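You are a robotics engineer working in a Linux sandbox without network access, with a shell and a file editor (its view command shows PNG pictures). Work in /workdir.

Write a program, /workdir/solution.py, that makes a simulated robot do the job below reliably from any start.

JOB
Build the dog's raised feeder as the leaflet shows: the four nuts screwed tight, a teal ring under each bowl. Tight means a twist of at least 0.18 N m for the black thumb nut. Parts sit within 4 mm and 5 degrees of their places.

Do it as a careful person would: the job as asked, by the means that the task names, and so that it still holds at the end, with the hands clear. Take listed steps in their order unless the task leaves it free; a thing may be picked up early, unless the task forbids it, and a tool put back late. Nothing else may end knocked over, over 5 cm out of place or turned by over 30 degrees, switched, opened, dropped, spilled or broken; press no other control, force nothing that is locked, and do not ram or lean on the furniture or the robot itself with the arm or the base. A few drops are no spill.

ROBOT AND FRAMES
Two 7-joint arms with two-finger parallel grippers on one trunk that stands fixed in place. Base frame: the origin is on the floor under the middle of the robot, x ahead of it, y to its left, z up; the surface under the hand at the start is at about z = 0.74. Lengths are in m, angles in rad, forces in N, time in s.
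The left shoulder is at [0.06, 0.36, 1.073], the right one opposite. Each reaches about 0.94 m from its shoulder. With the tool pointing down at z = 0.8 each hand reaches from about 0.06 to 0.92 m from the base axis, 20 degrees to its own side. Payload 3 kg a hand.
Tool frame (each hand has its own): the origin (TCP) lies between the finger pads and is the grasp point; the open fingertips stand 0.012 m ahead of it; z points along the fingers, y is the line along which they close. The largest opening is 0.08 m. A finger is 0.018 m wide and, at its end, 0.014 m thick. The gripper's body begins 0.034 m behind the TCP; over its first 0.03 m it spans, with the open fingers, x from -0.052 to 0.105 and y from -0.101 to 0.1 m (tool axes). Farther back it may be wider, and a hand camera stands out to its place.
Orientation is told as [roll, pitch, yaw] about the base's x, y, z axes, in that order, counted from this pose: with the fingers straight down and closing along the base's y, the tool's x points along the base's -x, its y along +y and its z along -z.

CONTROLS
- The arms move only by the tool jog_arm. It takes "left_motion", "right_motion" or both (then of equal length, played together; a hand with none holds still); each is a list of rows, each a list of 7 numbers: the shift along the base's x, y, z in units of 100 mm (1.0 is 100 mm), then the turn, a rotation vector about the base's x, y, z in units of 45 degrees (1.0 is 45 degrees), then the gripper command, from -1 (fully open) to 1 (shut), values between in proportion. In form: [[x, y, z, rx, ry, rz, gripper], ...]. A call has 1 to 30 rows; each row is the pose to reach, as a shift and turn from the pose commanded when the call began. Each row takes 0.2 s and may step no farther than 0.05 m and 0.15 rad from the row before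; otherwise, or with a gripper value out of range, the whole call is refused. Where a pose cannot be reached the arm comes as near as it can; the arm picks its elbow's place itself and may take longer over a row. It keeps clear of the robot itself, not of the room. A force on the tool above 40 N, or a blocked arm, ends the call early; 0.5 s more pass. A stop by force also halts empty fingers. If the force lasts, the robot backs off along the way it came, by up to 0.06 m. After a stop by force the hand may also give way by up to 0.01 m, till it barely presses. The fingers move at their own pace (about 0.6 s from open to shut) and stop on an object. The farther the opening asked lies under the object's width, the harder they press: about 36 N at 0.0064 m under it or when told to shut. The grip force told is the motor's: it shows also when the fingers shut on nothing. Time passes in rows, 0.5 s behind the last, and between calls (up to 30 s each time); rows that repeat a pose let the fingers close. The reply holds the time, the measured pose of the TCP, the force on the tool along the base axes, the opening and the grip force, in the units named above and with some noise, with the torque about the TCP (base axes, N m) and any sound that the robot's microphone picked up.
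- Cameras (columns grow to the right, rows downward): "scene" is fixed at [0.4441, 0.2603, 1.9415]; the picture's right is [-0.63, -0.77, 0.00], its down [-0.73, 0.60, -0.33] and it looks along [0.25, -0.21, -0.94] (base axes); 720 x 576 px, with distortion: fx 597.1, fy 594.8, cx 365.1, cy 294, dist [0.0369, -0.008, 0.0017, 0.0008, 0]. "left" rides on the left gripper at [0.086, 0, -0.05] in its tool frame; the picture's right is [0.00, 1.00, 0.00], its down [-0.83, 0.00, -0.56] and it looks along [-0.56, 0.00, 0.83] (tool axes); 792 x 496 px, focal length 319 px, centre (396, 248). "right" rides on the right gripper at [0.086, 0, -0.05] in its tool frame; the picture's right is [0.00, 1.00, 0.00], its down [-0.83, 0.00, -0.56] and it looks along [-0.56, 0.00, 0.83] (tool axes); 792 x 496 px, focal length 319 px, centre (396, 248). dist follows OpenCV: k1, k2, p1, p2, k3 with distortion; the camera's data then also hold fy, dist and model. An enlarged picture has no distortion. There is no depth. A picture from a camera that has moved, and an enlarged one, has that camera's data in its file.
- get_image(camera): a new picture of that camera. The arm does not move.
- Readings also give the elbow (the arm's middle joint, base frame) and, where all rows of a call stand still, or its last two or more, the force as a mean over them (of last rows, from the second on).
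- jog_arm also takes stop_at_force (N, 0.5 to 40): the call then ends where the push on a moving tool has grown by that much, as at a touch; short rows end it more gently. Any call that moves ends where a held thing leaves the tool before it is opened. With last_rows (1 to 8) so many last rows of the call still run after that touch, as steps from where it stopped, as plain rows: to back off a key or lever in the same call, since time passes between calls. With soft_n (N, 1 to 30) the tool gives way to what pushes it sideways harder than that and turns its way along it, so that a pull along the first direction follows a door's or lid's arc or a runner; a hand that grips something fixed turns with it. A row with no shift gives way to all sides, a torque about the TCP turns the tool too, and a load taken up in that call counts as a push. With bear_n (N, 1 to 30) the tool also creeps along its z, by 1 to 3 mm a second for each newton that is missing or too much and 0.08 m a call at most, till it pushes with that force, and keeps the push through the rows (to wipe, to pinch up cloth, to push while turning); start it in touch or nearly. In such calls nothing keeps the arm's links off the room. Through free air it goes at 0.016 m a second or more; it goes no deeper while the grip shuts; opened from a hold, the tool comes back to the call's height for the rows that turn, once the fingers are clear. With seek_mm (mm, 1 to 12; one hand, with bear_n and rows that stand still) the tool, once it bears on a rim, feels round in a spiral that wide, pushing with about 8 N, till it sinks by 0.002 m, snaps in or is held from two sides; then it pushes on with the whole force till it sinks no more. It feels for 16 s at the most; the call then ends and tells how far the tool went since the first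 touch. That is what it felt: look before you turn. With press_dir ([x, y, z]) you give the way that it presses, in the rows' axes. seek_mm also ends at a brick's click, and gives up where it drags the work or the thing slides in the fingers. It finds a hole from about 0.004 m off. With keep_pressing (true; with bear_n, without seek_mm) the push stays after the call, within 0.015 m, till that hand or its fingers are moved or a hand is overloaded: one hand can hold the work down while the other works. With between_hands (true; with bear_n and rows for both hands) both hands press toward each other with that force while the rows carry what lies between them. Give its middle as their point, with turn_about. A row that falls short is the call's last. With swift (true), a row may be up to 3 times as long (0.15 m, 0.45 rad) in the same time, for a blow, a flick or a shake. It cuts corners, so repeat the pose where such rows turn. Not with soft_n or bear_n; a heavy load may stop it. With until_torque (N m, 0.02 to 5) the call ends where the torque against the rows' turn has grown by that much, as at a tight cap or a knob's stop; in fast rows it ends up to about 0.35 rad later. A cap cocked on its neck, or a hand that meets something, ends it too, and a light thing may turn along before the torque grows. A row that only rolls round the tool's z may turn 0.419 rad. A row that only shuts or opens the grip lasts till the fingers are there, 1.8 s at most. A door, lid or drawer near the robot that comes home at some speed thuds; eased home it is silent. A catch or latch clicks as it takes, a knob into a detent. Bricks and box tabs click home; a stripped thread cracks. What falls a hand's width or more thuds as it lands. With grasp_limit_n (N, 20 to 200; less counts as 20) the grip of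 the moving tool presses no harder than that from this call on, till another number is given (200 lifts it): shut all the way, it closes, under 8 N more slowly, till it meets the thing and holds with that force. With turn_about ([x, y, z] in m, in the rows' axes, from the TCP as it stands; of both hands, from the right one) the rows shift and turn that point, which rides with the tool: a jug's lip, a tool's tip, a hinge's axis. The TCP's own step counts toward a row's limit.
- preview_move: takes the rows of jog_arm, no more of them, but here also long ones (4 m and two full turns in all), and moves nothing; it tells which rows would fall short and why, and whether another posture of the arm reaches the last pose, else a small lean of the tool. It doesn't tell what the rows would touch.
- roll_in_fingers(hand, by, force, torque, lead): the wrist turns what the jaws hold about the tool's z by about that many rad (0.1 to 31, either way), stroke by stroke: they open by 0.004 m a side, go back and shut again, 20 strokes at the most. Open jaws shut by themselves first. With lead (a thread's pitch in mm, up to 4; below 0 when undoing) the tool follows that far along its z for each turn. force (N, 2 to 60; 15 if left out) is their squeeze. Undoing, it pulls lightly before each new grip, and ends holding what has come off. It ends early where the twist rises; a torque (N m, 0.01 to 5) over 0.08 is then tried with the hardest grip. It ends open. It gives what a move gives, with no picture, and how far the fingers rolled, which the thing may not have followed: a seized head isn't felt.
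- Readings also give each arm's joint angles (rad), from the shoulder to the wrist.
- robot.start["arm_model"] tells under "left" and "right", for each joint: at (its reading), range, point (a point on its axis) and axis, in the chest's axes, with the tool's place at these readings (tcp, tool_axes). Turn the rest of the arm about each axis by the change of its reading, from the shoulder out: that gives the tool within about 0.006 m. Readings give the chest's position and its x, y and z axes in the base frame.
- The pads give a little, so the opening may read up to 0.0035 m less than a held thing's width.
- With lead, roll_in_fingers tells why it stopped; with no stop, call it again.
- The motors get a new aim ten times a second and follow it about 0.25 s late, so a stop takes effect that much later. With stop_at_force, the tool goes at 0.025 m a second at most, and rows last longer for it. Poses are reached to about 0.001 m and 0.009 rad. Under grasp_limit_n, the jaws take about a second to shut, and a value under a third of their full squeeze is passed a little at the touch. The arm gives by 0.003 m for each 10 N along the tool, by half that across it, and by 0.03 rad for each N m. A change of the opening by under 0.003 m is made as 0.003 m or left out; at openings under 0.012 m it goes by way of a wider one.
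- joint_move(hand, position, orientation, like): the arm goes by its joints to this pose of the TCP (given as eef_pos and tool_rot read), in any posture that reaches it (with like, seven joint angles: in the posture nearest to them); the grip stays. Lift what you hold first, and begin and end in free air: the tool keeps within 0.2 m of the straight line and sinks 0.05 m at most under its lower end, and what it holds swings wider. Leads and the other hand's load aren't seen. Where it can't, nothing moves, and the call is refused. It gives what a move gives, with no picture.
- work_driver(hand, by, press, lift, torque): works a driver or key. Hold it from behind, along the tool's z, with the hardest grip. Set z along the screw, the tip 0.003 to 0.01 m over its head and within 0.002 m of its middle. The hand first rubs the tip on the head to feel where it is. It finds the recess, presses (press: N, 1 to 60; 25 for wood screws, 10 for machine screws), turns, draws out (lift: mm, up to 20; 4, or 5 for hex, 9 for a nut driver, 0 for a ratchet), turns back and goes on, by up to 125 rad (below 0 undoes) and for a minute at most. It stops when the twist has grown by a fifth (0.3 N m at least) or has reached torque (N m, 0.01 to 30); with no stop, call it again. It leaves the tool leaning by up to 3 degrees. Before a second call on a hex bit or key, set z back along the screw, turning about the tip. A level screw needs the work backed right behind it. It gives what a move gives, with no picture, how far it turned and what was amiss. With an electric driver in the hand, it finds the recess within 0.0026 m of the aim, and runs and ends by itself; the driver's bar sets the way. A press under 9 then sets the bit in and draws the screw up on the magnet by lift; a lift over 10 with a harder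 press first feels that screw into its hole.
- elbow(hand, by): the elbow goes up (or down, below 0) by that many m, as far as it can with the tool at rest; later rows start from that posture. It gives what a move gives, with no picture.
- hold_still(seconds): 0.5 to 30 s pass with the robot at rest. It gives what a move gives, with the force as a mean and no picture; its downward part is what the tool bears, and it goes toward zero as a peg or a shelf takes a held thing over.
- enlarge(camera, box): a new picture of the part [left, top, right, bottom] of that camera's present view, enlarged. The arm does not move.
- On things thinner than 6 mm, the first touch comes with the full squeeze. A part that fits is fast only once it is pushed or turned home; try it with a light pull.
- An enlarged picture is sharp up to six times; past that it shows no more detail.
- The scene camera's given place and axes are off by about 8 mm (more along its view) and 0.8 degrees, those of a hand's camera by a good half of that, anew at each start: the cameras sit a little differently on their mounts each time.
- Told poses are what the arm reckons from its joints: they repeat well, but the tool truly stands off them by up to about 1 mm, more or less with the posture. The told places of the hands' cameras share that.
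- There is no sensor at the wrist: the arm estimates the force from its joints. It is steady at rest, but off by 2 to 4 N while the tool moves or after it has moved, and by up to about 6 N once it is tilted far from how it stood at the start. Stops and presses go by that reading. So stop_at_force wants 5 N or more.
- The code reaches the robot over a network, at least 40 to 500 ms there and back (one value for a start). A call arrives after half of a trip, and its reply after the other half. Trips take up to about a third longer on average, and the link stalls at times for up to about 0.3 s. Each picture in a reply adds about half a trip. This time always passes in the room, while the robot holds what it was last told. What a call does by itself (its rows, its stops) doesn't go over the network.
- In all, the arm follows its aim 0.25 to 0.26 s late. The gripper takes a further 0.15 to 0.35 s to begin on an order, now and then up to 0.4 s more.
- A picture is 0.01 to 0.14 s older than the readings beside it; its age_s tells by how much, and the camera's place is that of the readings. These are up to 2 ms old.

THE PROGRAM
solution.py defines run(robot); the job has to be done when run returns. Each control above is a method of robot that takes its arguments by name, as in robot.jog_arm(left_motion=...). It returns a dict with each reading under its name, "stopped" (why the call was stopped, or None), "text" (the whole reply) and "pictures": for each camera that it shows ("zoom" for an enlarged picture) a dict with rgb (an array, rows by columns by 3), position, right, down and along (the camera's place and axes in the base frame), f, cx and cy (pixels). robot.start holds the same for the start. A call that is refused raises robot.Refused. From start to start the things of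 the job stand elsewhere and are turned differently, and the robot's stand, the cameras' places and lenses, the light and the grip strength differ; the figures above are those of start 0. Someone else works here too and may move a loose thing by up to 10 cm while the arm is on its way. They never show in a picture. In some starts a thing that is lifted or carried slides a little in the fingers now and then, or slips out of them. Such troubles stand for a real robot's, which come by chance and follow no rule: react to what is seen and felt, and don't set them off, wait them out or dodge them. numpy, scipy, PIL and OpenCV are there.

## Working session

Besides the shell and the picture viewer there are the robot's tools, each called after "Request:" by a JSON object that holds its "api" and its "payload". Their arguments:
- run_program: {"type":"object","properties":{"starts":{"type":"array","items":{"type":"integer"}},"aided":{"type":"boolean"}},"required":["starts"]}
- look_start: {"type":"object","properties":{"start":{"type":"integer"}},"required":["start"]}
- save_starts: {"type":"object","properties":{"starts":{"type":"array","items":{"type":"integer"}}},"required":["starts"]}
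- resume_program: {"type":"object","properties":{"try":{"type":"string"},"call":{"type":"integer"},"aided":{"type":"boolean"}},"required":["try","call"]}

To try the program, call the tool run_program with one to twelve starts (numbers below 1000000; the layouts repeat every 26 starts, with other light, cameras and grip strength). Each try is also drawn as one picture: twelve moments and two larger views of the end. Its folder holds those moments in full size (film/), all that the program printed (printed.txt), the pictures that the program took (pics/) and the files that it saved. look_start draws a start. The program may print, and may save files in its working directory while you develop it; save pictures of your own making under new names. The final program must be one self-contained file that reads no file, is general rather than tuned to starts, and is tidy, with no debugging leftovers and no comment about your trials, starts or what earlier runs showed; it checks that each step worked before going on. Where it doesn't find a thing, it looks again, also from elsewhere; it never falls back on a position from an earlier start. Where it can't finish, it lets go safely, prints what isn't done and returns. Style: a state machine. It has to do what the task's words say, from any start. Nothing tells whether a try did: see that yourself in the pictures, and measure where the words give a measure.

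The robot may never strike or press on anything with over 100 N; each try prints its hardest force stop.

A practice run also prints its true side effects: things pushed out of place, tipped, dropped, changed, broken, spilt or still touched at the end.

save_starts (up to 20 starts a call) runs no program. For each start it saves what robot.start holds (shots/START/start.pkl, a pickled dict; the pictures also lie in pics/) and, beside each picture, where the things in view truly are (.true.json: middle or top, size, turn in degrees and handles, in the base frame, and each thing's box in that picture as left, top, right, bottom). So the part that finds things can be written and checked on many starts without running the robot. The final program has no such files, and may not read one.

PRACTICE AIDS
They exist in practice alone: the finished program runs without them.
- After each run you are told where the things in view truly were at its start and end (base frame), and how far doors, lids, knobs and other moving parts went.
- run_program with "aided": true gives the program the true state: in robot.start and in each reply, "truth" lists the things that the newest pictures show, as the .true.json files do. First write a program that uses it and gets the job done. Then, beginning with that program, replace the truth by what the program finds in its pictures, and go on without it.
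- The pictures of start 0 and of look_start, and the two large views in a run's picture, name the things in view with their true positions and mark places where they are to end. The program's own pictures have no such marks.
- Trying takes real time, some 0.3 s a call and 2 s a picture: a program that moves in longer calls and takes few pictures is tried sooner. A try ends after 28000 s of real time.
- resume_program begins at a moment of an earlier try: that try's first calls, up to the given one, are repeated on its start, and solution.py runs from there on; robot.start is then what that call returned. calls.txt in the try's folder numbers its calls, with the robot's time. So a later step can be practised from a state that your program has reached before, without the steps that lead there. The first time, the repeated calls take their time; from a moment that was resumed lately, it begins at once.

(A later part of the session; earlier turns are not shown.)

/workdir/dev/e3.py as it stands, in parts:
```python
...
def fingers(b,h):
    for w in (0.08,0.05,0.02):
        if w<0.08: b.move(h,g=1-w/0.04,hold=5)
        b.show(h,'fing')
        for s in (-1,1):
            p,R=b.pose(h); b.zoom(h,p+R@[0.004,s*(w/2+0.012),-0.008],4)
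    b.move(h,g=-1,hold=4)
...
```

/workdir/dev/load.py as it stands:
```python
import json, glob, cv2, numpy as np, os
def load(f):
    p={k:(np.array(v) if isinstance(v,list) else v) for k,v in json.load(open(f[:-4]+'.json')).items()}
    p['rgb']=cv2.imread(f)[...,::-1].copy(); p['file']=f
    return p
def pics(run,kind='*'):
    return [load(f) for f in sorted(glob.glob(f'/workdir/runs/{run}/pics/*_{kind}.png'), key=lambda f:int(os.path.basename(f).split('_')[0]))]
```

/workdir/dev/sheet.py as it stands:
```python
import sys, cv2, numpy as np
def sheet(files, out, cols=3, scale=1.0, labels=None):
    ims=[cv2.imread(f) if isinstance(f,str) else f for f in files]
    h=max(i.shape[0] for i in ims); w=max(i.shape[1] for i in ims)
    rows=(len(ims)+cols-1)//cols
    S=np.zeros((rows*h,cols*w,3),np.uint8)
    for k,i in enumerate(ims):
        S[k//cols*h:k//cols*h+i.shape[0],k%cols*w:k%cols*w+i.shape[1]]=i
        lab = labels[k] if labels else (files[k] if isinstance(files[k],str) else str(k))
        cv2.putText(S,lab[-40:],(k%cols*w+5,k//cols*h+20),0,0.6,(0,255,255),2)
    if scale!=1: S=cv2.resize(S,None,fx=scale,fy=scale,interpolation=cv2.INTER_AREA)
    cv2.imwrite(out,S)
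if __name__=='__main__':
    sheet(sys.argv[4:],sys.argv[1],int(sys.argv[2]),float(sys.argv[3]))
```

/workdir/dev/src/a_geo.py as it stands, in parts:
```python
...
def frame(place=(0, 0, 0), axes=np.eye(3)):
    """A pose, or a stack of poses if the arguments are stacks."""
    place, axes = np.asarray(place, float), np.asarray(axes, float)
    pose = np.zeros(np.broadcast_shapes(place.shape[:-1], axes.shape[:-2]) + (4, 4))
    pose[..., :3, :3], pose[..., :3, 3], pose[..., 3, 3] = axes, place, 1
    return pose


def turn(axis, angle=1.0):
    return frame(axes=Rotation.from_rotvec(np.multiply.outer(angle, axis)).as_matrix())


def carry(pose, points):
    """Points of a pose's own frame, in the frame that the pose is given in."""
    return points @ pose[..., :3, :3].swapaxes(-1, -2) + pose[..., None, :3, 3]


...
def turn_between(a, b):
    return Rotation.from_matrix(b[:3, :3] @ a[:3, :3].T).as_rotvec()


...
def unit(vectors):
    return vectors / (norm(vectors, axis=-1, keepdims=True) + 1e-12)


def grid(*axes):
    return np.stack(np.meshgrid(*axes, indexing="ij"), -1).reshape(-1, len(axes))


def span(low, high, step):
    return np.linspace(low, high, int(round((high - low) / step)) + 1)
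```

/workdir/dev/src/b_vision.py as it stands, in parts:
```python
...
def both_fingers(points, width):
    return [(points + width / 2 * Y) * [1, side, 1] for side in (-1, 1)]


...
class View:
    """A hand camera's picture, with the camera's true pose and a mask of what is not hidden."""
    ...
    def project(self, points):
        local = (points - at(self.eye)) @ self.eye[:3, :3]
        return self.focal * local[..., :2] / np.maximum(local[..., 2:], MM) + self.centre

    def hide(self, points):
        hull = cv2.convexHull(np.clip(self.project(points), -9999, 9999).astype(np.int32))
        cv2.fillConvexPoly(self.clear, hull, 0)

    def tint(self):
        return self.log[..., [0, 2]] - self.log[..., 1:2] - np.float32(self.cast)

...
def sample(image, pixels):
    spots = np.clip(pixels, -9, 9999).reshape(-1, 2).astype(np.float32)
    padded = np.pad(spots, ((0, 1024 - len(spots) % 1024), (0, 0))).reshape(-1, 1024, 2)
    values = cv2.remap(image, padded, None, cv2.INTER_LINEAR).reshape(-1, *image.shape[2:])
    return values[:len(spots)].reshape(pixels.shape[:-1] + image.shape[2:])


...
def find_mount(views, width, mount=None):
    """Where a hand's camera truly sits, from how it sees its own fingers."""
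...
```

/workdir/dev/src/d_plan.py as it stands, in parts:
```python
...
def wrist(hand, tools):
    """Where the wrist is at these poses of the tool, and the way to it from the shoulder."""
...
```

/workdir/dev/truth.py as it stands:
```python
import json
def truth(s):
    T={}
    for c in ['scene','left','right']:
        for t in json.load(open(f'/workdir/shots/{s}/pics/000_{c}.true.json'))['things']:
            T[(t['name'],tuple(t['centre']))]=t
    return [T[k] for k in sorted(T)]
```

```bash
cd /workdir/dev; cat > src/e_rig.py <<'E'


# ---------------------------------------------------------------- the robot

OPEN, SHUT = 0.08, 0.0
FINGER_WHITE = np.concatenate(both_fingers(MM * grid([9], span(11.5, 13, 0.5), span(-4, 7, 1)), OPEN))


class Trouble(Exception):
    """A step did not go as planned."""


def between(hand, start, goal, shares):
    """Poses on the straight way, rolling the way round that the wrist allows."""
    a, b = (np.r_[place, swing, roll + bearing]
            for place, swing, roll, bearing in (coordinates(hand, pose) for pose in (start, goal)))
    steps = a + np.outer(shares, b - a)
    return frame(steps[:, :3]) @ turn(steps[:, 3:6]) @ turn(Z, steps[:, 6]) @ DOWN


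def steps_needed(hand, start, goal, speed):
    way = between(hand, start, goal, span(0, 1, 0.1))
    turning = max(norm(turn_between(a, b)) for a, b in zip(way, way[1:])) / 0.1
    return max(norm(at(goal) - at(start)) / (0.2 * speed), turning / 0.14)


def eased(steps):
    """Shares of the way that start and end gently and grow by 1 / steps at most."""
    for count in itertools.count(1):
        sizes = np.minimum(0.4 * np.minimum(np.arange(count, 0, -1), np.arange(1, count + 1)), 1)
        if sizes.sum() >= steps:
            return np.cumsum(sizes) / sizes.sum()


class Rig:
    """Both arms with their cameras."""

    def __init__(self, robot):
        self.robot, self.now = robot, robot.start
        self.aim = {hand: self.tool(hand) for hand in HANDS}
        self.jaws = dict.fromkeys(HANDS, OPEN)
        self.lenses = {}

    def read(self, hand, what):
        return np.asarray(self.now[f"{hand}_{what}"], float)

    def tool(self, hand):
        axes = Rotation.from_euler("xyz", self.read(hand, "tool_rot")).as_matrix()
        return frame(self.read(hand, "eef_pos"), axes) @ DOWN

    def rows(self, hand, poses):
        start, twist, rows = self.aim[hand], np.zeros(3), []
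        for pose in poses:
            short = turn_between(start, pose)
            twist = min(short, short - 2 * np.pi * unit(short), key=lambda way: norm(way - twist))
            shift, jaws = at(pose) - at(start), 1 - 2 * self.jaws[hand] / OPEN
            rows.append([*map(float, np.r_[shift / 0.1, twist / (45 * DEG), jaws])])
        return rows

    def act(self, control, aims, **arguments):
        """Runs a control and keeps track of the poses commanded. Returns why it stopped, if it did."""
        self.now = getattr(self.robot, control)(**arguments)
        stopped = self.now["stopped"]
        for hand, aim in aims.items():
            tool = self.tool(hand)
            arrived = norm(at(tool) - at(aim)) < 2.5 * MM and norm(turn_between(aim, tool)) < 0.025
            self.aim[hand] = between(hand, aim, tool, [0.3])[0] if arrived and not stopped else tool
        return stopped

    def jog(self, paths, **options):
        rows = {f"{hand}_motion": self.rows(hand, path) for hand, path in paths.items()}
        return self.act("jog_arm", {hand: path[-1] for hand, path in paths.items()}, **rows, **options)

    def move(self, goals, speed=0.24, **options):
        """Takes hands straight to their goals. Returns whether a touch that was watched for ended it."""
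        shares = eased(max(steps_needed(hand, self.aim[hand], goal, speed) for hand, goal in goals.items()))
        paths = {hand: between(hand, self.aim[hand], goal, shares) for hand, goal in goals.items()}
        for first in range(0, len(shares), 30):
            stopped = self.jog({hand: path[first:first + 30] for hand, path in paths.items()}, **options)
            if stopped and "as much as was asked" in stopped:
                return True
            if stopped:
                raise Trouble(stopped)
        return False

    def grip(self, hands, opening):
        self.jaws.update(dict.fromkeys(hands, opening))
        self.jog({hand: [self.aim[hand]] for hand in hands})

    def reaches(self, hand, goals):
        """Whether the arm can go through these poses."""
        ways = [between(hand, a, b, span(0.25, 1, 0.25)) for a, b in zip([self.aim[hand], *goals], goals)]
        reply = self.robot.preview_move(**{f"{hand}_motion": self.rows(hand, np.concatenate(ways))})
        return "fall short" not in reply["text"]

    def view(self, hand, picture):
        view = View(picture, *self.lenses[hand])
        for corners in np.concatenate(both_fingers(FINGER_BLOCKS, self.read(hand, "width"))):
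            view.hide(carry(view.tool, corners))
        return view

    def look(self, hand):
        return self.view(hand, self.robot.get_image(camera=hand)["pictures"][hand])

    def enlarge(self, hand, view, points, border=10):
        """An enlarged picture of the part of the hand's present view that holds these points."""
        pixels = view.project(points)
        low, high = pixels.min(0) - border, pixels.max(0) + border
        size = view.size * np.clip(((high - low) / view.size).max(), 1 / 6, 1)
        corner = np.clip((low + high - size) / 2, 0, view.size - size)
        box = [int(value) for value in (*corner, *(corner + size))]
        return self.robot.enlarge(camera=hand, box=box)["pictures"]["zoom"]

    def calibrate(self, hand):
        """Finds how the hand's camera sits and its colour cast, from its open fingers."""
        view = View(self.robot.get_image(camera=hand)["pictures"][hand])
        mount, _ = find_mount([view], OPEN)
        view.eye = view.tool @ mount
        zooms = [View(self.enlarge(hand, view, carry(view.tool, edges.reshape(-1, 3))))
                 for edges in both_fingers(FINGER_EDGES, OPEN)]
        mount, found = find_mount(zooms + [view], OPEN, mount)
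        view.eye = view.tool @ mount
        self.lenses[hand] = mount, np.median(sample(view.tint(), view.project(carry(view.tool, FINGER_WHITE))), 0)
        return found
E
cat > e9.py <<'E'


import pickle
def pose_at(p,tilt=0,yaw=0,roll=0): return frame(p)@turn(Z,yaw*DEG)@turn(Y,-tilt*DEG)@turn(Z,roll*DEG)@DOWN
def run(robot):
    rig=Rig(robot); log={'truth':robot.start.get('truth')}
    for h in HANDS:
        print(h,'cal',round(rig.calibrate(h),2),rig.lenses[h][1].round(2)); rig.look(h)
    for yl,yr in ((0.15,-0.42),(0.45,-0.12)):
        rig.move({'left':pose_at((0.68,yl,1.06),-10),'right':pose_at((0.68,yr,1.06),-10)})
        for h in HANDS: rig.look(h)
    rig.move({'left':pose_at((0.80,0.30,1.0),8),'right':pose_at((0.78,-0.25,1.0),8)})
    for h in HANDS: rig.look(h)
    log['lenses']=rig.lenses; log['truth']=robot.get_image(camera='scene').get('truth')
    pickle.dump(log,open('log.pkl','wb'))
    if not any(abs(t['centre'][0]-0.741)<0.002 and 'bowl board' in t['name'] for t in log['truth']): return
    S=SHOULDERS['left']; rec=[]
    rig.move({'right':pose_at((0.62,-0.22,0.98),25,80)})
    def note(tag,pics=True):
        q=rig.read('left','joint angles'); t=rig.tool('left'); W=wrist('left',t[None])[0][0]
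        print(tag,at(t).round(4),'q',q.round(2),'SW %.4f'%norm(W-S),'F',rig.read('left','contact_force'),rig.now['stopped'],[l for l in rig.now['text'].split('\n') if 'reach' in l or 'short' in l])
        if pics:
            a=robot.get_image(camera='right')['pictures']['right']; b=robot.get_image(camera='scene')['pictures']['scene']
            rec.append(dict(q=q,tool=t,right=a,scene=b))
    for roll in (0,-180):
        rig.move({'left':pose_at((0.85,0.25,0.98),35,-8,roll)}); note('near',False)
        for SW in (0.708,0.712,0.716,0.719,0.722):
            D=0.86
            while True:
                g=pose_at(S*[1,1,0]+[D*np.cos(.14),-D*np.sin(.14),0.92],35,-8,roll)
                if norm(wrist('left',g[None])[0][0]-S)>SW: break
                D+=0.0002
            ok=rig.reaches('left',[g]); rig.move({'left':g},0.1); note('SW %.3f %s err %s'%(SW,ok,((at(rig.tool('left'))-at(g))*1e3).round(1)),SW==0.712)
    rig.move({'left':pose_at((0.75,0.25,0.98),0,0,-200)}); note('flip',False)
    print('preview',rig.reaches('left',[pose_at((0.75,0.25,0.98),0,0,90)]))
    rig.move({'left':pose_at((0.75,0.25,0.98),0,0,90)}); note('unflip',False)
    pickle.dump(dict(rec=rec,model=robot.start['arm_model'],lenses=rig.lenses),open('rec.pkl','wb'))
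E
cat src/[a-e]_*.py e9.py > ../solution.py; python3 -c "import sys; sys.path.insert(0,'..'); import solution"
```

```text
(no output)
```

Request:
{"api": "run_program", "payload": {"starts": [55,58,60,64,66,71,72,73,77,53,57,75], "aided": true}}

```text
start 55: the program ran to its end; ended at 12 s after 18 calls; force stops 0; side effects: none; picture: runs/013_start55/film.png
truly, at the start (base frame, m): feeder base middle [0.765, 0.135, 0.8], turned -90.0 degrees; feeder top middle [0.763, 0.533, 0.767], turned 0.0 degrees; white leg middle [0.903, 0.4, 0.783], turned 180.0 degrees; white leg middle [0.72, 0.405, 0.783], turned 114.0 degrees; white leg middle [0.94, 0.341, 0.783], turned -26.0 degrees; white leg middle [0.768, 0.365, 0.783], turned -180.0 degrees; teal ring middle [0.665, -0.181, 0.755], turned -79.0 degrees; small steel bowl middle [0.876, -0.154, 0.772], turned -8.0 degrees; teal ring middle [0.643, -0.393, 0.754], turned 129.0 degrees; small steel bowl middle [0.827, -0.311, 0.772], turned 90.0 degrees; black thumb nut middle [0.934, 0.221, 0.75], turned -61.0 degrees; black thumb nut middle [0.576, 0.258, 0.75], turned 10.0 degrees; black thumb nut middle [0.631, 0.306, 0.75], turned 71.0 degrees; black thumb nut middle [0.568, 0.31, 0.75], turned -16.0 degrees; grey bowl board middle [0.749, -0.232, 0.744], turned -90.0 degrees; grey parts board middle [0.763, 0.485, 0.751], turned 0.0 degrees
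truly, at the end (base frame, m): feeder base middle [0.765, 0.135, 0.8], turned -90.0 degrees; feeder top middle [0.763, 0.533, 0.767], turned 0.0 degrees; white leg middle [0.903, 0.4, 0.783], turned 180.0 degrees; white leg middle [0.72, 0.405, 0.783], turned 114.0 degrees; white leg middle [0.94, 0.341, 0.783], turned -26.0 degrees; white leg middle [0.768, 0.365, 0.783], turned -180.0 degrees; teal ring middle [0.665, -0.181, 0.755], turned -79.0 degrees; small steel bowl middle [0.876, -0.154, 0.772], turned -8.0 degrees; teal ring middle [0.643, -0.393, 0.754], turned 129.0 degrees; small steel bowl middle [0.827, -0.311, 0.772], turned 90.0 degrees; black thumb nut middle [0.934, 0.221, 0.75], turned -61.0 degrees; black thumb nut middle [0.576, 0.258, 0.75], turned 10.0 degrees; black thumb nut middle [0.631, 0.306, 0.75], turned 71.0 degrees; black thumb nut middle [0.568, 0.31, 0.75], turned -16.0 degrees; grey bowl board middle [0.749, -0.232, 0.744], turned -90.0 degrees; grey parts board middle [0.763, 0.485, 0.751], turned 0.0 degrees
left cal 0.9 [-0.  0.]
right cal 0.9 [-0.03  0.04]

start 58: the program ran to its end; ended at 19 s after 18 calls; force stops 0; side effects: none; picture: runs/013_start58/film.png
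truly, at the start (base frame, m): feeder base middle [0.765, 0.085, 0.8], turned -90.0 degrees; feeder top middle [0.762, 0.495, 0.767], turned -1.0 degrees; white leg middle [0.901, 0.361, 0.783], turned 179.0 degrees; white leg middle [0.626, 0.368, 0.783], turned -175.0 degrees; white leg middle [0.587, 0.256, 0.775], turned -164.0 degrees; white leg middle [0.61, 0.112, 0.775], turned -49.0 degrees; teal ring middle [0.667, -0.197, 0.755], turned 90.0 degrees; small steel bowl middle [0.823, -0.197, 0.772], turned 90.0 degrees; teal ring middle [0.611, -0.403, 0.753], turned 118.0 degrees; small steel bowl middle [0.889, -0.375, 0.772], turned -149.0 degrees; black thumb nut middle [0.929, 0.22, 0.75], turned -8.0 degrees; black thumb nut middle [0.604, 0.2, 0.75], turned 136.0 degrees; black thumb nut middle [0.628, 0.017, 0.75], turned -124.0 degrees; black thumb nut middle [0.582, 0.306, 0.758], turned -180.0 degrees; grey bowl board middle [0.745, -0.275, 0.744], turned -90.0 degrees; grey parts board middle [0.761, 0.447, 0.751], turned -1.0 degrees
truly, at the end (base frame, m): feeder base middle [0.765, 0.085, 0.8], turned -90.0 degrees; feeder top middle [0.762, 0.495, 0.767], turned -1.0 degrees; white leg middle [0.901, 0.361, 0.783], turned 179.0 degrees; white leg middle [0.626, 0.368, 0.783], turned -175.0 degrees; white leg middle [0.587, 0.256, 0.775], turned -164.0 degrees; white leg middle [0.61, 0.112, 0.775], turned -49.0 degrees; teal ring middle [0.667, -0.197, 0.755], turned 90.0 degrees; small steel bowl middle [0.823, -0.197, 0.772], turned 90.0 degrees; teal ring middle [0.611, -0.403, 0.753], turned 118.0 degrees; small steel bowl middle [0.889, -0.375, 0.772], turned -149.0 degrees; black thumb nut middle [0.929, 0.22, 0.75], turned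 -8.0 degrees; black thumb nut middle [0.604, 0.2, 0.75], turned 136.0 degrees; black thumb nut middle [0.628, 0.017, 0.75], turned -124.0 degrees; black thumb nut middle [0.582, 0.306, 0.758], turned -180.0 degrees; grey bowl board middle [0.745, -0.275, 0.744], turned -90.0 degrees; grey parts board middle [0.761, 0.447, 0.751], turned -1.0 degrees
left cal 0.89 [0.01 0.02]
right cal 0.85 [-0.    0.03]

start 60: the program ran to its end; ended at 18 s after 18 calls; force stops 0; side effects: none; picture: runs/013_start60/film.png
truly, at the start (base frame, m): feeder base middle [0.765, 0.085, 0.8], turned -90.0 degrees; feeder top middle [0.763, 0.483, 0.767], turned 0.0 degrees; white leg middle [0.903, 0.35, 0.783], turned 180.0 degrees; white leg middle [0.858, 0.315, 0.783], turned 180.0 degrees; white leg middle [0.705, 0.355, 0.783], turned 34.0 degrees; white leg middle [0.81, 0.351, 0.783], turned 112.0 degrees; teal ring middle [0.667, -0.197, 0.755], turned 90.0 degrees; small steel bowl middle [0.823, -0.197, 0.772], turned 90.0 degrees; teal ring middle [0.637, -0.409, 0.755], turned -120.0 degrees; small steel bowl middle [0.883, -0.395, 0.772], turned -48.0 degrees; black thumb nut middle [0.928, 0.244, 0.75], turned -68.0 degrees; black thumb nut middle [0.634, 0.074, 0.75], turned 103.0 degrees; black thumb nut middle [0.59, 0.161, 0.75], turned -161.0 degrees; black thumb nut middle [0.607, 0.246, 0.75], turned 159.0 degrees; grey bowl board middle [0.745, -0.275, 0.744], turned -90.0 degrees
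truly, at the end (base frame, m): feeder base middle [0.765, 0.085, 0.8], turned -90.0 degrees; feeder top middle [0.763, 0.483, 0.767], turned 0.0 degrees; white leg middle [0.903, 0.35, 0.783], turned 180.0 degrees; white leg middle [0.858, 0.315, 0.783], turned 180.0 degrees; white leg middle [0.705, 0.355, 0.783], turned 34.0 degrees; white leg middle [0.81, 0.351, 0.783], turned 112.0 degrees; teal ring middle [0.667, -0.197, 0.755], turned 90.0 degrees; small steel bowl middle [0.823, -0.197, 0.772], turned 90.0 degrees; teal ring middle [0.637, -0.409, 0.755], turned -120.0 degrees; small steel bowl middle [0.883, -0.395, 0.772], turned -48.0 degrees; black thumb nut middle [0.928, 0.244, 0.75], turned -68.0 degrees; black thumb nut middle [0.634, 0.074, 0.75], turned 103.0 degrees; black thumb nut middle [0.59, 0.161, 0.75], turned -161.0 degrees; black thumb nut middle [0.607, 0.246, 0.75], turned 159.0 degrees; grey bowl board middle [0.745, -0.275, 0.744], turned -90.0 degrees; grey parts board middle [0.763, 0.435, 0.751], turned 0.0 degrees
left cal 0.87 [-0.01  0.01]
right cal 0.93 [-0.01 -0.01]

start 64: the program ran to its end; ended at 11 s after 18 calls; force stops 0; side effects: none; picture: runs/013_start64/film.png
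truly, at the start (base frame, m): feeder base middle [0.765, 0.185, 0.8], turned -90.0 degrees; feeder top middle [0.763, 0.583, 0.767], turned 0.0 degrees; white leg middle [0.881, 0.452, 0.783], turned 59.0 degrees; white leg middle [0.722, 0.457, 0.783], turned -68.0 degrees; white leg middle [0.589, 0.437, 0.783], turned 139.0 degrees; white leg middle [0.622, 0.333, 0.775], turned 46.0 degrees; teal ring middle [0.667, -0.097, 0.755], turned 90.0 degrees; small steel bowl middle [0.823, -0.097, 0.772], turned 90.0 degrees; teal ring middle [0.621, -0.305, 0.754], turned -46.0 degrees; small steel bowl middle [0.819, -0.312, 0.772], turned -88.0 degrees; black thumb nut middle [0.591, 0.27, 0.75], turned -159.0 degrees; black thumb nut middle [0.941, 0.289, 0.75], turned 68.0 degrees; black thumb nut middle [0.591, 0.178, 0.75], turned 174.0 degrees; black thumb nut middle [0.609, 0.116, 0.75], turned 93.0 degrees; grey bowl board middle [0.745, -0.175, 0.744], turned -90.0 degrees
truly, at the end (base frame, m): feeder base middle [0.765, 0.185, 0.8], turned -90.0 degrees; feeder top middle [0.763, 0.583, 0.767], turned 0.0 degrees; white leg middle [0.881, 0.452, 0.783], turned 59.0 degrees; white leg middle [0.722, 0.457, 0.783], turned -68.0 degrees; white leg middle [0.589, 0.437, 0.783], turned 139.0 degrees; white leg middle [0.622, 0.333, 0.775], turned 46.0 degrees; teal ring middle [0.667, -0.097, 0.755], turned 90.0 degrees; small steel bowl middle [0.823, -0.097, 0.772], turned 90.0 degrees; teal ring middle [0.621, -0.305, 0.754], turned -46.0 degrees; small steel bowl middle [0.819, -0.312, 0.772], turned -88.0 degrees; black thumb nut middle [0.941, 0.289, 0.75], turned 68.0 degrees; grey bowl board middle [0.745, -0.175, 0.744], turned -90.0 degrees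; grey parts board middle [0.763, 0.535, 0.751], turned 0.0 degrees; raised feeder leaflet middle [1.102, 0.218, 0.873], turned -90.0 degrees
left cal 0.92 [ 0.01 -0.04]
right cal 0.88 [ 0.03 -0.04]

start 66: the program ran to its end; ended at 10 s after 18 calls; force stops 0; side effects: none; picture: runs/013_start66/film.png
truly, at the start (base frame, m): feeder base middle [0.815, 0.085, 0.8], turned -90.0 degrees; feeder top middle [0.813, 0.483, 0.767], turned 0.0 degrees; white leg middle [0.953, 0.35, 0.783], turned 180.0 degrees; white leg middle [0.818, 0.356, 0.783], turned -173.0 degrees; white leg middle [0.863, 0.35, 0.783], turned 180.0 degrees; white leg middle [0.628, 0.079, 0.775], turned -28.0 degrees; teal ring middle [0.669, -0.21, 0.755], turned 28.0 degrees; small steel bowl middle [0.873, -0.197, 0.772], turned 90.0 degrees; teal ring middle [0.698, -0.415, 0.755], turned -174.0 degrees; small steel bowl middle [0.896, -0.442, 0.771], turned 9.0 degrees; black thumb nut middle [0.751, 0.359, 0.758], turned -143.0 degrees; black thumb nut middle [0.607, 0.317, 0.75], turned 76.0 degrees; black thumb nut middle [0.693, 0.35, 0.758], turned 180.0 degrees; black thumb nut middle [0.659, 0.163, 0.75], turned -41.0 degrees; grey parts board middle [0.813, 0.435, 0.751], turned 0.0 degrees; grey bowl board middle [0.795, -0.275, 0.744], turned -90.0 degrees
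truly, at the end (base frame, m): feeder base middle [0.815, 0.085, 0.8], turned -90.0 degrees; feeder top middle [0.813, 0.483, 0.767], turned 0.0 degrees; white leg middle [0.953, 0.35, 0.783], turned 180.0 degrees; white leg middle [0.818, 0.356, 0.783], turned -173.0 degrees; white leg middle [0.863, 0.35, 0.783], turned 180.0 degrees; white leg middle [0.628, 0.079, 0.775], turned -28.0 degrees; teal ring middle [0.669, -0.21, 0.755], turned 28.0 degrees; small steel bowl middle [0.873, -0.197, 0.772], turned 90.0 degrees; teal ring middle [0.698, -0.415, 0.755], turned -174.0 degrees; small steel bowl middle [0.896, -0.442, 0.771], turned 9.0 degrees; black thumb nut middle [0.751, 0.359, 0.758], turned -143.0 degrees; black thumb nut middle [0.607, 0.317, 0.75], turned 76.0 degrees; black thumb nut middle [0.693, 0.35, 0.758], turned 180.0 degrees; black thumb nut middle [0.659, 0.163, 0.75], turned -41.0 degrees; grey bowl board middle [0.795, -0.275, 0.744], turned -90.0 degrees; grey parts board middle [0.813, 0.435, 0.751], turned 0.0 degrees
left cal 0.91 [0.   0.01]
right cal 0.91 [ 0.01 -0.01]

start 71: the program ran to its end; ended at 15 s after 18 calls; force stops 0; side effects: none; picture: runs/013_start71/film.png
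truly, at the start (base frame, m): feeder base middle [0.765, 0.085, 0.8], turned -90.0 degrees; feeder top middle [0.763, 0.483, 0.767], turned 0.0 degrees; white leg middle [0.89, 0.348, 0.783], turned -174.0 degrees; white leg middle [0.602, 0.238, 0.775], turned -162.0 degrees; white leg middle [0.916, 0.24, 0.775], turned -122.0 degrees; white leg middle [0.626, 0.131, 0.775], turned -90.0 degrees; teal ring middle [0.613, -0.228, 0.755], turned -122.0 degrees; small steel bowl middle [0.823, -0.197, 0.772], turned 90.0 degrees; teal ring middle [0.613, -0.435, 0.753], turned -149.0 degrees; small steel bowl middle [0.818, -0.397, 0.772], turned -175.0 degrees; black thumb nut middle [0.6, 0.08, 0.75], turned -127.0 degrees; black thumb nut middle [0.549, 0.302, 0.753], turned 106.0 degrees; black thumb nut middle [0.792, 0.356, 0.758], turned 66.0 degrees; black thumb nut middle [0.543, 0.126, 0.75], turned -62.0 degrees; grey bowl board middle [0.745, -0.275, 0.744], turned -90.0 degrees
truly, at the end (base frame, m): feeder base middle [0.765, 0.085, 0.8], turned -90.0 degrees; feeder top middle [0.763, 0.483, 0.767], turned 0.0 degrees; white leg middle [0.89, 0.348, 0.783], turned -174.0 degrees; white leg middle [0.602, 0.238, 0.775], turned -162.0 degrees; white leg middle [0.916, 0.24, 0.775], turned -122.0 degrees; white leg middle [0.626, 0.131, 0.775], turned -90.0 degrees; teal ring middle [0.613, -0.228, 0.755], turned -122.0 degrees; small steel bowl middle [0.823, -0.197, 0.772], turned 90.0 degrees; teal ring middle [0.613, -0.435, 0.753], turned -149.0 degrees; small steel bowl middle [0.818, -0.397, 0.772], turned -175.0 degrees; black thumb nut middle [0.6, 0.08, 0.75], turned -127.0 degrees; black thumb nut middle [0.549, 0.302, 0.753], turned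 106.0 degrees; black thumb nut middle [0.792, 0.356, 0.758], turned 66.0 degrees; black thumb nut middle [0.543, 0.126, 0.75], turned -62.0 degrees; grey bowl board middle [0.745, -0.275, 0.744], turned -90.0 degrees; grey parts board middle [0.763, 0.435, 0.751], turned 0.0 degrees
left cal 0.92 [ 0.   -0.01]
right cal 0.88 [ 0.   -0.02]

start 72: the program ran to its end; ended at 10 s after 18 calls; force stops 0; side effects: none; picture: runs/013_start72/film.png
truly, at the start (base frame, m): feeder base middle [0.765, 0.185, 0.8], turned -90.0 degrees; feeder top middle [0.76, 0.587, 0.767], turned 0.0 degrees; white leg middle [0.901, 0.455, 0.783], turned -180.0 degrees; white leg middle [0.944, 0.308, 0.775], turned 164.0 degrees; white leg middle [0.549, 0.355, 0.753], turned 171.0 degrees; white leg middle [0.6, 0.326, 0.775], turned -28.0 degrees; teal ring middle [0.667, -0.097, 0.755], turned 90.0 degrees; small steel bowl middle [0.823, -0.136, 0.772], turned 86.0 degrees; teal ring middle [0.667, -0.253, 0.755], turned 90.0 degrees; small steel bowl middle [0.858, -0.341, 0.771], turned -66.0 degrees; black thumb nut middle [0.926, 0.256, 0.75], turned 85.0 degrees; black thumb nut middle [0.669, 0.468, 0.758], turned -3.0 degrees; black thumb nut middle [0.605, 0.24, 0.75], turned 86.0 degrees; black thumb nut middle [0.593, 0.443, 0.758], turned 12.0 degrees; grey bowl board middle [0.745, -0.175, 0.744], turned -90.0 degrees; grey parts board middle [0.76, 0.539, 0.751], turned 0.0 degrees
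truly, at the end (base frame, m): feeder base middle [0.765, 0.185, 0.8], turned -90.0 degrees; feeder top middle [0.76, 0.587, 0.767], turned 0.0 degrees; white leg middle [0.901, 0.455, 0.783], turned -180.0 degrees; white leg middle [0.944, 0.308, 0.775], turned 164.0 degrees; white leg middle [0.549, 0.355, 0.753], turned 171.0 degrees; white leg middle [0.6, 0.326, 0.775], turned -28.0 degrees; teal ring middle [0.667, -0.097, 0.755], turned 90.0 degrees; small steel bowl middle [0.823, -0.136, 0.772], turned 86.0 degrees; teal ring middle [0.667, -0.253, 0.755], turned 90.0 degrees; small steel bowl middle [0.858, -0.341, 0.771], turned -66.0 degrees; black thumb nut middle [0.926, 0.256, 0.75], turned 85.0 degrees; black thumb nut middle [0.669, 0.468, 0.758], turned -3.0 degrees; black thumb nut middle [0.605, 0.24, 0.75], turned 86.0 degrees; black thumb nut middle [0.593, 0.443, 0.758], turned 12.0 degrees; grey bowl board middle [0.745, -0.175, 0.744], turned -90.0 degrees; grey parts board middle [0.76, 0.539, 0.751], turned 0.0 degrees
left cal 0.91 [0. 0.]
right cal 0.88 [-0.    0.01]

start 73: the program ran to its end; ended at 65 s after 49 calls; force stops 0; side effects: none; picture: runs/013_start73/film.png
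truly, at the start (base frame, m): feeder base middle [0.765, 0.085, 0.8], turned -90.0 degrees; feeder top middle [0.763, 0.483, 0.767], turned 0.0 degrees; white leg middle [0.903, 0.35, 0.783], turned 180.0 degrees; white leg middle [0.618, 0.305, 0.783], turned -29.0 degrees; white leg middle [0.701, 0.345, 0.783], turned -94.0 degrees; white leg middle [0.768, 0.315, 0.783], turned 180.0 degrees; teal ring middle [0.675, -0.246, 0.755], turned -91.0 degrees; small steel bowl middle [0.853, -0.2, 0.772], turned 69.0 degrees; teal ring middle [0.665, -0.432, 0.755], turned -160.0 degrees; small steel bowl middle [0.877, -0.406, 0.772], turned 34.0 degrees; black thumb nut middle [0.609, 0.15, 0.75], turned -67.0 degrees; black thumb nut middle [0.609, 0.23, 0.75], turned 143.0 degrees; black thumb nut middle [0.6, 0.082, 0.75], turned 75.0 degrees; black thumb nut middle [0.555, 0.292, 0.75], turned -101.0 degrees; grey bowl board middle [0.741, -0.269, 0.744], turned -90.0 degrees; grey parts board middle [0.763, 0.435, 0.751], turned 0.0 degrees
truly, at the end (base frame, m): feeder base middle [0.765, 0.085, 0.8], turned -90.0 degrees; feeder top middle [0.763, 0.483, 0.767], turned 0.0 degrees; white leg middle [0.903, 0.35, 0.783], turned 180.0 degrees; white leg middle [0.618, 0.305, 0.783], turned -29.0 degrees; white leg middle [0.701, 0.345, 0.783], turned -94.0 degrees; white leg middle [0.768, 0.315, 0.783], turned 180.0 degrees; teal ring middle [0.675, -0.246, 0.755], turned -91.0 degrees; small steel bowl middle [0.853, -0.2, 0.772], turned 69.0 degrees; teal ring middle [0.665, -0.432, 0.755], turned -160.0 degrees; small steel bowl middle [0.877, -0.406, 0.772], turned 34.0 degrees; black thumb nut middle [0.609, 0.15, 0.75], turned -67.0 degrees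; black thumb nut middle [0.609, 0.23, 0.75], turned 143.0 degrees; black thumb nut middle [0.6, 0.082, 0.75], turned 75.0 degrees; black thumb nut middle [0.555, 0.292, 0.75], turned -101.0 degrees; grey bowl board middle [0.741, -0.269, 0.744], turned -90.0 degrees; grey parts board middle [0.763, 0.435, 0.751], turned 0.0 degrees
left cal 0.89 [-0.    0.04]
right cal 0.83 [-0.02  0.  ]
near [0.8496 0.2503 0.9804] q [ 0.1   0.64  0.04  1.61 -0.06  0.28  0.04] SW 0.6072 F [ 2.6 -3.3  0.9] None []
SW 0.708 True err [0.5 0.2 0.2] [0.9499 0.2349 0.9202] q [ 0.12  1.18  0.04  0.81 -0.06  0.55  0.02] SW 0.7088 F [ 2.3 -0.3  3.1] None []
SW 0.712 True err [-0.1 -0.   0.3] [0.9533 0.2341 0.9203] q [ 0.12  1.21  0.04  0.75 -0.05  0.57  0.02] SW 0.7122 F [0.9 0.  2.3] None []
SW 0.716 True err [ 0.6 -0.1  0. ] [0.9579 0.2334 0.92  ] q [ 0.12  1.27  0.04  0.64 -0.05  0.62  0.02] SW 0.7169 F [ 0.5 -2.4  2.1] None []
SW 0.719 True err [-0.5 -0.6  0. ] [0.9598 0.2325 0.92  ] q [ 0.13  1.33  0.04  0.53 -0.05  0.67  0.01] SW 0.7189 F [ 0.3 -1.4  0.6] None []
SW 0.722 False err [-3.4  0.1 -0.3] [0.9599 0.2328 0.9197] q [ 0.13  1.33  0.04  0.54 -0.05  0.67  0.01] SW 0.7189 F [ 0.9 -2.1  0.1] None ['left hand out of reach, approached as far as the arm can: row 1 (row 1: the arm is stretched; short by 0.003 m and 0.0 rad)']
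near [0.8509 0.2501 0.9804] q [-0.36  0.76  0.59  1.54 -0.8   0.41 -2.65] SW 0.6085 F [ 1.4 -2.8  1.9] None []
SW 0.708 True err [ 0.2  0.  -0.2] [0.9496 0.2347 0.9198] q [-0.12  1.26  0.57  0.77 -0.73  0.63 -2.89] SW 0.7088 F [ 0.2 -2.7  0.5] None []
SW 0.712 True err [-0.6  0.1 -0.1] [0.9528 0.2342 0.9199] q [-0.1   1.29  0.58  0.71 -0.72  0.66 -2.91] SW 0.7118 F [ 0.  -1.4 -0.1] None []
SW 0.716 True err [-0.  -0.2 -0.3] [0.9573 0.2333 0.9197] q [-0.06  1.34  0.58  0.6  -0.7   0.7  -2.95] SW 0.7166 F [ 1.1 -3.5  1.6] None []
SW 0.719 True err [-0.6 -0.5 -0.1] [0.9597 0.2326 0.9199] q [ 0.    1.42  0.57  0.43 -0.65  0.75 -3.02] SW 0.7185 F [ 0.9 -0.3  1.1] None []
SW 0.722 False err [-3.1  1.5  0.1] [0.9602 0.2342 0.9201] q [-0.    1.41  0.56  0.44 -0.64  0.74 -3.01] SW 0.7186 F [ 0.5 -2.1  1.3] None ['left hand out of reach, approached as far as the arm can: row 1 (row 1: the arm is stretched; short by 0.003 m and 0.0 rad)']
flip [0.7498 0.25   0.9804] q [-0.41  0.68  0.74  1.51 -0.49  1.14 -3.07] SW 0.6215 F [ 0.8 -0.8  0.8] None []
preview True
unflip [0.7494 0.2494 0.9804] q [ 0.22  0.55 -0.07  1.53  0.04  1.07  1.7 ] SW 0.6213 F [-0.4 -1.5 -0.1] None []

start 77: the program ran to its end; ended at 17 s after 18 calls; force stops 0; side effects: none; picture: runs/013_start77/film.png
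truly, at the start (base frame, m): feeder base middle [0.765, 0.085, 0.8], turned -90.0 degrees; feeder top middle [0.74, 0.502, 0.767], turned -1.0 degrees; white leg middle [0.875, 0.379, 0.783], turned -159.0 degrees; white leg middle [0.923, 0.242, 0.775], turned -55.0 degrees; white leg middle [0.787, 0.368, 0.783], turned 179.0 degrees; white leg middle [0.621, 0.104, 0.775], turned 68.0 degrees; teal ring middle [0.667, -0.197, 0.755], turned 90.0 degrees; small steel bowl middle [0.823, -0.197, 0.772], turned 90.0 degrees; teal ring middle [0.634, -0.44, 0.753], turned -77.0 degrees; small steel bowl middle [0.842, -0.386, 0.772], turned -27.0 degrees; black thumb nut middle [0.616, 0.194, 0.75], turned -49.0 degrees; black thumb nut middle [0.918, 0.323, 0.758], turned -20.0 degrees; black thumb nut middle [0.624, 0.253, 0.75], turned -167.0 degrees; black thumb nut middle [0.585, 0.374, 0.758], turned 179.0 degrees; grey bowl board middle [0.745, -0.275, 0.744], turned -90.0 degrees; grey parts board middle [0.739, 0.454, 0.751], turned -1.0 degrees
truly, at the end (base frame, m): feeder base middle [0.765, 0.085, 0.8], turned -90.0 degrees; feeder top middle [0.74, 0.502, 0.767], turned -1.0 degrees; white leg middle [0.875, 0.379, 0.783], turned -159.0 degrees; white leg middle [0.923, 0.242, 0.775], turned -55.0 degrees; white leg middle [0.787, 0.368, 0.783], turned 179.0 degrees; white leg middle [0.621, 0.104, 0.775], turned 68.0 degrees; teal ring middle [0.667, -0.197, 0.755], turned 90.0 degrees; small steel bowl middle [0.823, -0.197, 0.772], turned 90.0 degrees; teal ring middle [0.634, -0.44, 0.753], turned -77.0 degrees; small steel bowl middle [0.842, -0.386, 0.772], turned -27.0 degrees; black thumb nut middle [0.616, 0.194, 0.75], turned -49.0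 degrees; black thumb nut middle [0.918, 0.323, 0.758], turned -20.0 degrees; black thumb nut middle [0.624, 0.253, 0.75], turned -167.0 degrees; black thumb nut middle [0.585, 0.374, 0.758], turned 179.0 degrees; grey bowl board middle [0.745, -0.275, 0.744], turned -90.0 degrees; grey parts board middle [0.739, 0.454, 0.751], turned -1.0 degrees
left cal 0.92 [0.01 0.03]
right cal 0.89 [ 0.03 -0.01]

start 53: the program ran to its end; ended at 9 s after 18 calls; force stops 0; side effects: none; picture: runs/013_start53/film.png
truly, at the start (base frame, m): feeder base middle [0.765, 0.085, 0.8], turned -90.0 degrees; feeder top middle [0.763, 0.483, 0.767], turned 0.0 degrees; white leg middle [0.903, 0.35, 0.783], turned 180.0 degrees; white leg middle [0.858, 0.315, 0.783], turned 180.0 degrees; white leg middle [0.813, 0.35, 0.783], turned 180.0 degrees; white leg middle [0.74, 0.353, 0.783], turned -178.0 degrees; teal ring middle [0.65, -0.215, 0.755], turned 96.0 degrees; small steel bowl middle [0.872, -0.199, 0.772], turned 95.0 degrees; teal ring middle [0.622, -0.456, 0.753], turned -44.0 degrees; small steel bowl middle [0.821, -0.355, 0.772], turned 96.0 degrees; black thumb nut middle [0.622, 0.249, 0.75], turned -106.0 degrees; black thumb nut middle [0.556, 0.09, 0.75], turned -70.0 degrees; black thumb nut middle [0.608, 0.177, 0.75], turned -161.0 degrees; black thumb nut middle [0.593, 0.347, 0.758], turned 40.0 degrees; grey parts board middle [0.763, 0.435, 0.751], turned 0.0 degrees; grey bowl board middle [0.736, -0.285, 0.744], turned -84.0 degrees
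truly, at the end (base frame, m): feeder base middle [0.765, 0.085, 0.8], turned -90.0 degrees; feeder top middle [0.763, 0.483, 0.767], turned 0.0 degrees; white leg middle [0.903, 0.35, 0.783], turned 180.0 degrees; white leg middle [0.858, 0.315, 0.783], turned 180.0 degrees; white leg middle [0.813, 0.35, 0.783], turned 180.0 degrees; white leg middle [0.74, 0.353, 0.783], turned -178.0 degrees; teal ring middle [0.65, -0.215, 0.755], turned 96.0 degrees; small steel bowl middle [0.872, -0.199, 0.772], turned 95.0 degrees; teal ring middle [0.622, -0.456, 0.753], turned -44.0 degrees; small steel bowl middle [0.821, -0.355, 0.772], turned 96.0 degrees; black thumb nut middle [0.622, 0.249, 0.75], turned -106.0 degrees; black thumb nut middle [0.556, 0.09, 0.75], turned -70.0 degrees; black thumb nut middle [0.608, 0.177, 0.75], turned -161.0 degrees; black thumb nut middle [0.593, 0.347, 0.758], turned 40.0 degrees; grey bowl board middle [0.736, -0.285, 0.744], turned -84.0 degrees; grey parts board middle [0.763, 0.435, 0.751], turned 0.0 degrees
left cal 0.87 [ 0.01 -0.03]
right cal 0.89 [-0.   -0.02]

start 57: the program ran to its end; ended at 13 s after 18 calls; force stops 0; side effects: none; picture: runs/013_start57/film.png
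truly, at the start (base frame, m): feeder base middle [0.765, 0.135, 0.8], turned -90.0 degrees; feeder top middle [0.763, 0.533, 0.767], turned 0.0 degrees; white leg middle [0.903, 0.4, 0.783], turned 180.0 degrees; white leg middle [0.768, 0.399, 0.783], turned 119.0 degrees; white leg middle [0.951, 0.229, 0.775], turned -3.0 degrees; white leg middle [0.583, 0.16, 0.775], turned 99.0 degrees; teal ring middle [0.667, -0.147, 0.755], turned 90.0 degrees; small steel bowl middle [0.845, -0.161, 0.772], turned 61.0 degrees; teal ring middle [0.613, -0.376, 0.753], turned 152.0 degrees; small steel bowl middle [0.84, -0.376, 0.772], turned 109.0 degrees; black thumb nut middle [0.55, 0.434, 0.75], turned -22.0 degrees; black thumb nut middle [0.598, 0.31, 0.75], turned -56.0 degrees; black thumb nut middle [0.634, 0.16, 0.75], turned -170.0 degrees; black thumb nut middle [0.568, 0.358, 0.751], turned -174.0 degrees; grey bowl board middle [0.745, -0.225, 0.744], turned -90.0 degrees; grey parts board middle [0.763, 0.485, 0.751], turned 0.0 degrees
truly, at the end (base frame, m): feeder base middle [0.765, 0.135, 0.8], turned -90.0 degrees; feeder top middle [0.763, 0.533, 0.767], turned 0.0 degrees; white leg middle [0.903, 0.4, 0.783], turned 180.0 degrees; white leg middle [0.768, 0.399, 0.783], turned 119.0 degrees; white leg middle [0.951, 0.229, 0.775], turned -3.0 degrees; white leg middle [0.583, 0.16, 0.775], turned 99.0 degrees; teal ring middle [0.667, -0.147, 0.755], turned 90.0 degrees; small steel bowl middle [0.845, -0.161, 0.772], turned 61.0 degrees; teal ring middle [0.613, -0.376, 0.753], turned 152.0 degrees; small steel bowl middle [0.84, -0.376, 0.772], turned 109.0 degrees; black thumb nut middle [0.55, 0.434, 0.75], turned -22.0 degrees; black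 thumb nut middle [0.598, 0.31, 0.75], turned -56.0 degrees; black thumb nut middle [0.634, 0.16, 0.75], turned -170.0 degrees; black thumb nut middle [0.568, 0.358, 0.751], turned -174.0 degrees; grey bowl board middle [0.745, -0.225, 0.744], turned -90.0 degrees; grey parts board middle [0.763, 0.485, 0.751], turned 0.0 degrees
left cal 0.87 [-0.03  0.  ]
right cal 0.9 [ 0.   -0.01]

start 75: the program ran to its end; ended at 12 s after 18 calls; force stops 0; side effects: none; picture: runs/013_start75/film.png
truly, at the start (base frame, m): feeder base middle [0.765, 0.185, 0.8], turned -90.0 degrees; feeder top middle [0.775, 0.588, 0.767], turned -1.0 degrees; white leg middle [0.913, 0.453, 0.783], turned 179.0 degrees; white leg middle [0.552, 0.149, 0.775], turned -100.0 degrees; white leg middle [0.823, 0.454, 0.783], turned 179.0 degrees; white leg middle [0.628, 0.328, 0.775], turned -24.0 degrees; teal ring middle [0.656, -0.123, 0.755], turned 90.0 degrees; small steel bowl middle [0.834, -0.118, 0.772], turned 11.0 degrees; teal ring middle [0.656, -0.279, 0.755], turned 90.0 degrees; small steel bowl middle [0.844, -0.322, 0.772], turned 108.0 degrees; black thumb nut middle [0.733, 0.456, 0.758], turned 179.0 degrees; black thumb nut middle [0.556, 0.448, 0.75], turned -14.0 degrees; black thumb nut middle [0.598, 0.21, 0.75], turned -41.0 degrees; black thumb nut middle [0.636, 0.458, 0.758], turned 74.0 degrees; grey bowl board middle [0.734, -0.201, 0.744], turned -90.0 degrees; grey parts board middle [0.774, 0.54, 0.751], turned -1.0 degrees
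truly, at the end (base frame, m): feeder base middle [0.765, 0.185, 0.8], turned -90.0 degrees; feeder top middle [0.775, 0.588, 0.767], turned -1.0 degrees; white leg middle [0.913, 0.453, 0.783], turned 179.0 degrees; white leg middle [0.552, 0.149, 0.775], turned -100.0 degrees; white leg middle [0.823, 0.454, 0.783], turned 179.0 degrees; white leg middle [0.628, 0.328, 0.775], turned -24.0 degrees; teal ring middle [0.656, -0.123, 0.755], turned 90.0 degrees; small steel bowl middle [0.834, -0.118, 0.772], turned 11.0 degrees; teal ring middle [0.656, -0.279, 0.755], turned 90.0 degrees; small steel bowl middle [0.844, -0.322, 0.772], turned 108.0 degrees; black thumb nut middle [0.733, 0.456, 0.758], turned 179.0 degrees; black thumb nut middle [0.598, 0.21, 0.75], turned -41.0 degrees; black thumb nut middle [0.636, 0.458, 0.758], turned 74.0 degrees; grey bowl board middle [0.734, -0.201, 0.744], turned -90.0 degrees; grey parts board middle [0.774, 0.54, 0.751], turned -1.0 degrees; raised feeder leaflet middle [1.108, 0.135, 0.873], turned -94.0 degrees
left cal 0.89 [ 0.02 -0.06]
right cal 0.88 [-0.01 -0.05]
```

```bash
cd /workdir/dev; ls ../runs/013_start73; cat > t_wrist.py <<'E'
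from core import *
R=pickle.load(open('../runs/013_start73/rec.pkl','rb')); M=R['model']['left']
def fk(q):
    T=frame((0,0,1.073)); out=[]
    for i in range(7):
        p=np.array(M['point'][i]); a=unit(np.array(M['axis'][i]))
        out.append((carry(T,p[None])[0],T[:3,:3]@a))
        T=T@frame(p)@turn(a,q[i]-M['at'][i])@frame(-p)
    return out,T@frame(M['tcp'],np.array(M['tool_axes']).T)
ims=[]
for r in R['rec']:
    J,t=fk(r['q']); print('fk err',(at(t)-at(r['tool'])).round(4),'W',J[5][0].round(3),'model W',wrist('left',r['tool'][None])[0].round(3),'axis6',J[5][1].round(2),'axis5',J[4][1].round(2),'elbow',J[3][0].round(3))
    for cam in ('right','scene'):
        v=View(r[cam],R['lenses']['right'][0] if cam=='right' else MOUNT)
        im=r[cam]['rgb'][...,::-1].copy(); k=2; im=cv2.resize(im,None,fx=k,fy=k,interpolation=cv2.INTER_CUBIC)
        def dots(P,col):
            for p in v.project(P): cv2.circle(im,tuple(((p+.5)*k).astype(int)),1,col,-1)
        W,a6=J[5]; a5=J[4][1]; b=np.cross(a5,a6); A=np.linspace(0,2*np.pi,60)[:,None]
        for off,rad,col in ((-.05,.05,(0,0,255)),(0,.05,(0,255,0)),(.05,.05,(255,0,0)),(.12,.04,(255,0,255)),(-.12,.04,(0,255,255))):
            dots(W+off*a6+rad*(np.cos(A)*a5+np.sin(A)*b),col)
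        dots(W+np.linspace(0,.38,39)[:,None]*a5,(0,255,0))
        c=((v.project(W[None])[0]+.5)*k).astype(int); im=cv2.copyMakeBorder(im,600,600,600,600,0); c+=600
        h=(330,240) if cam=='right' else (165,120)
        ims.append(cv2.resize(im[c[1]-h[1]:c[1]+h[1],c[0]-h[0]:c[0]+h[0]],(660,480)))
cv2.imwrite('s1.png',np.vstack([np.hstack(ims[:2]),np.hstack(ims[2:])]))
E
python3 t_wrist.py
```

```text
calls.txt
film
film.png
log.pkl
pics
printed.txt
rec.pkl
solution.py
fk err [ 0.0001 -0.0002  0.0002] W [0.765 0.263 1.04 ] model W [[0.764 0.261 1.04 ]] axis6 [0.16 0.99 0.01] axis5 [-0.92  0.14  0.38] elbow [0.382 0.318 1.108]
fk err [0.0003 0.0001 0.0004] W [0.769 0.281 1.041] model W [[0.764 0.261 1.039]] axis6 [0.32 0.94 0.13] axis5 [-0.91  0.27  0.31] elbow [0.386 0.346 1.095]
```

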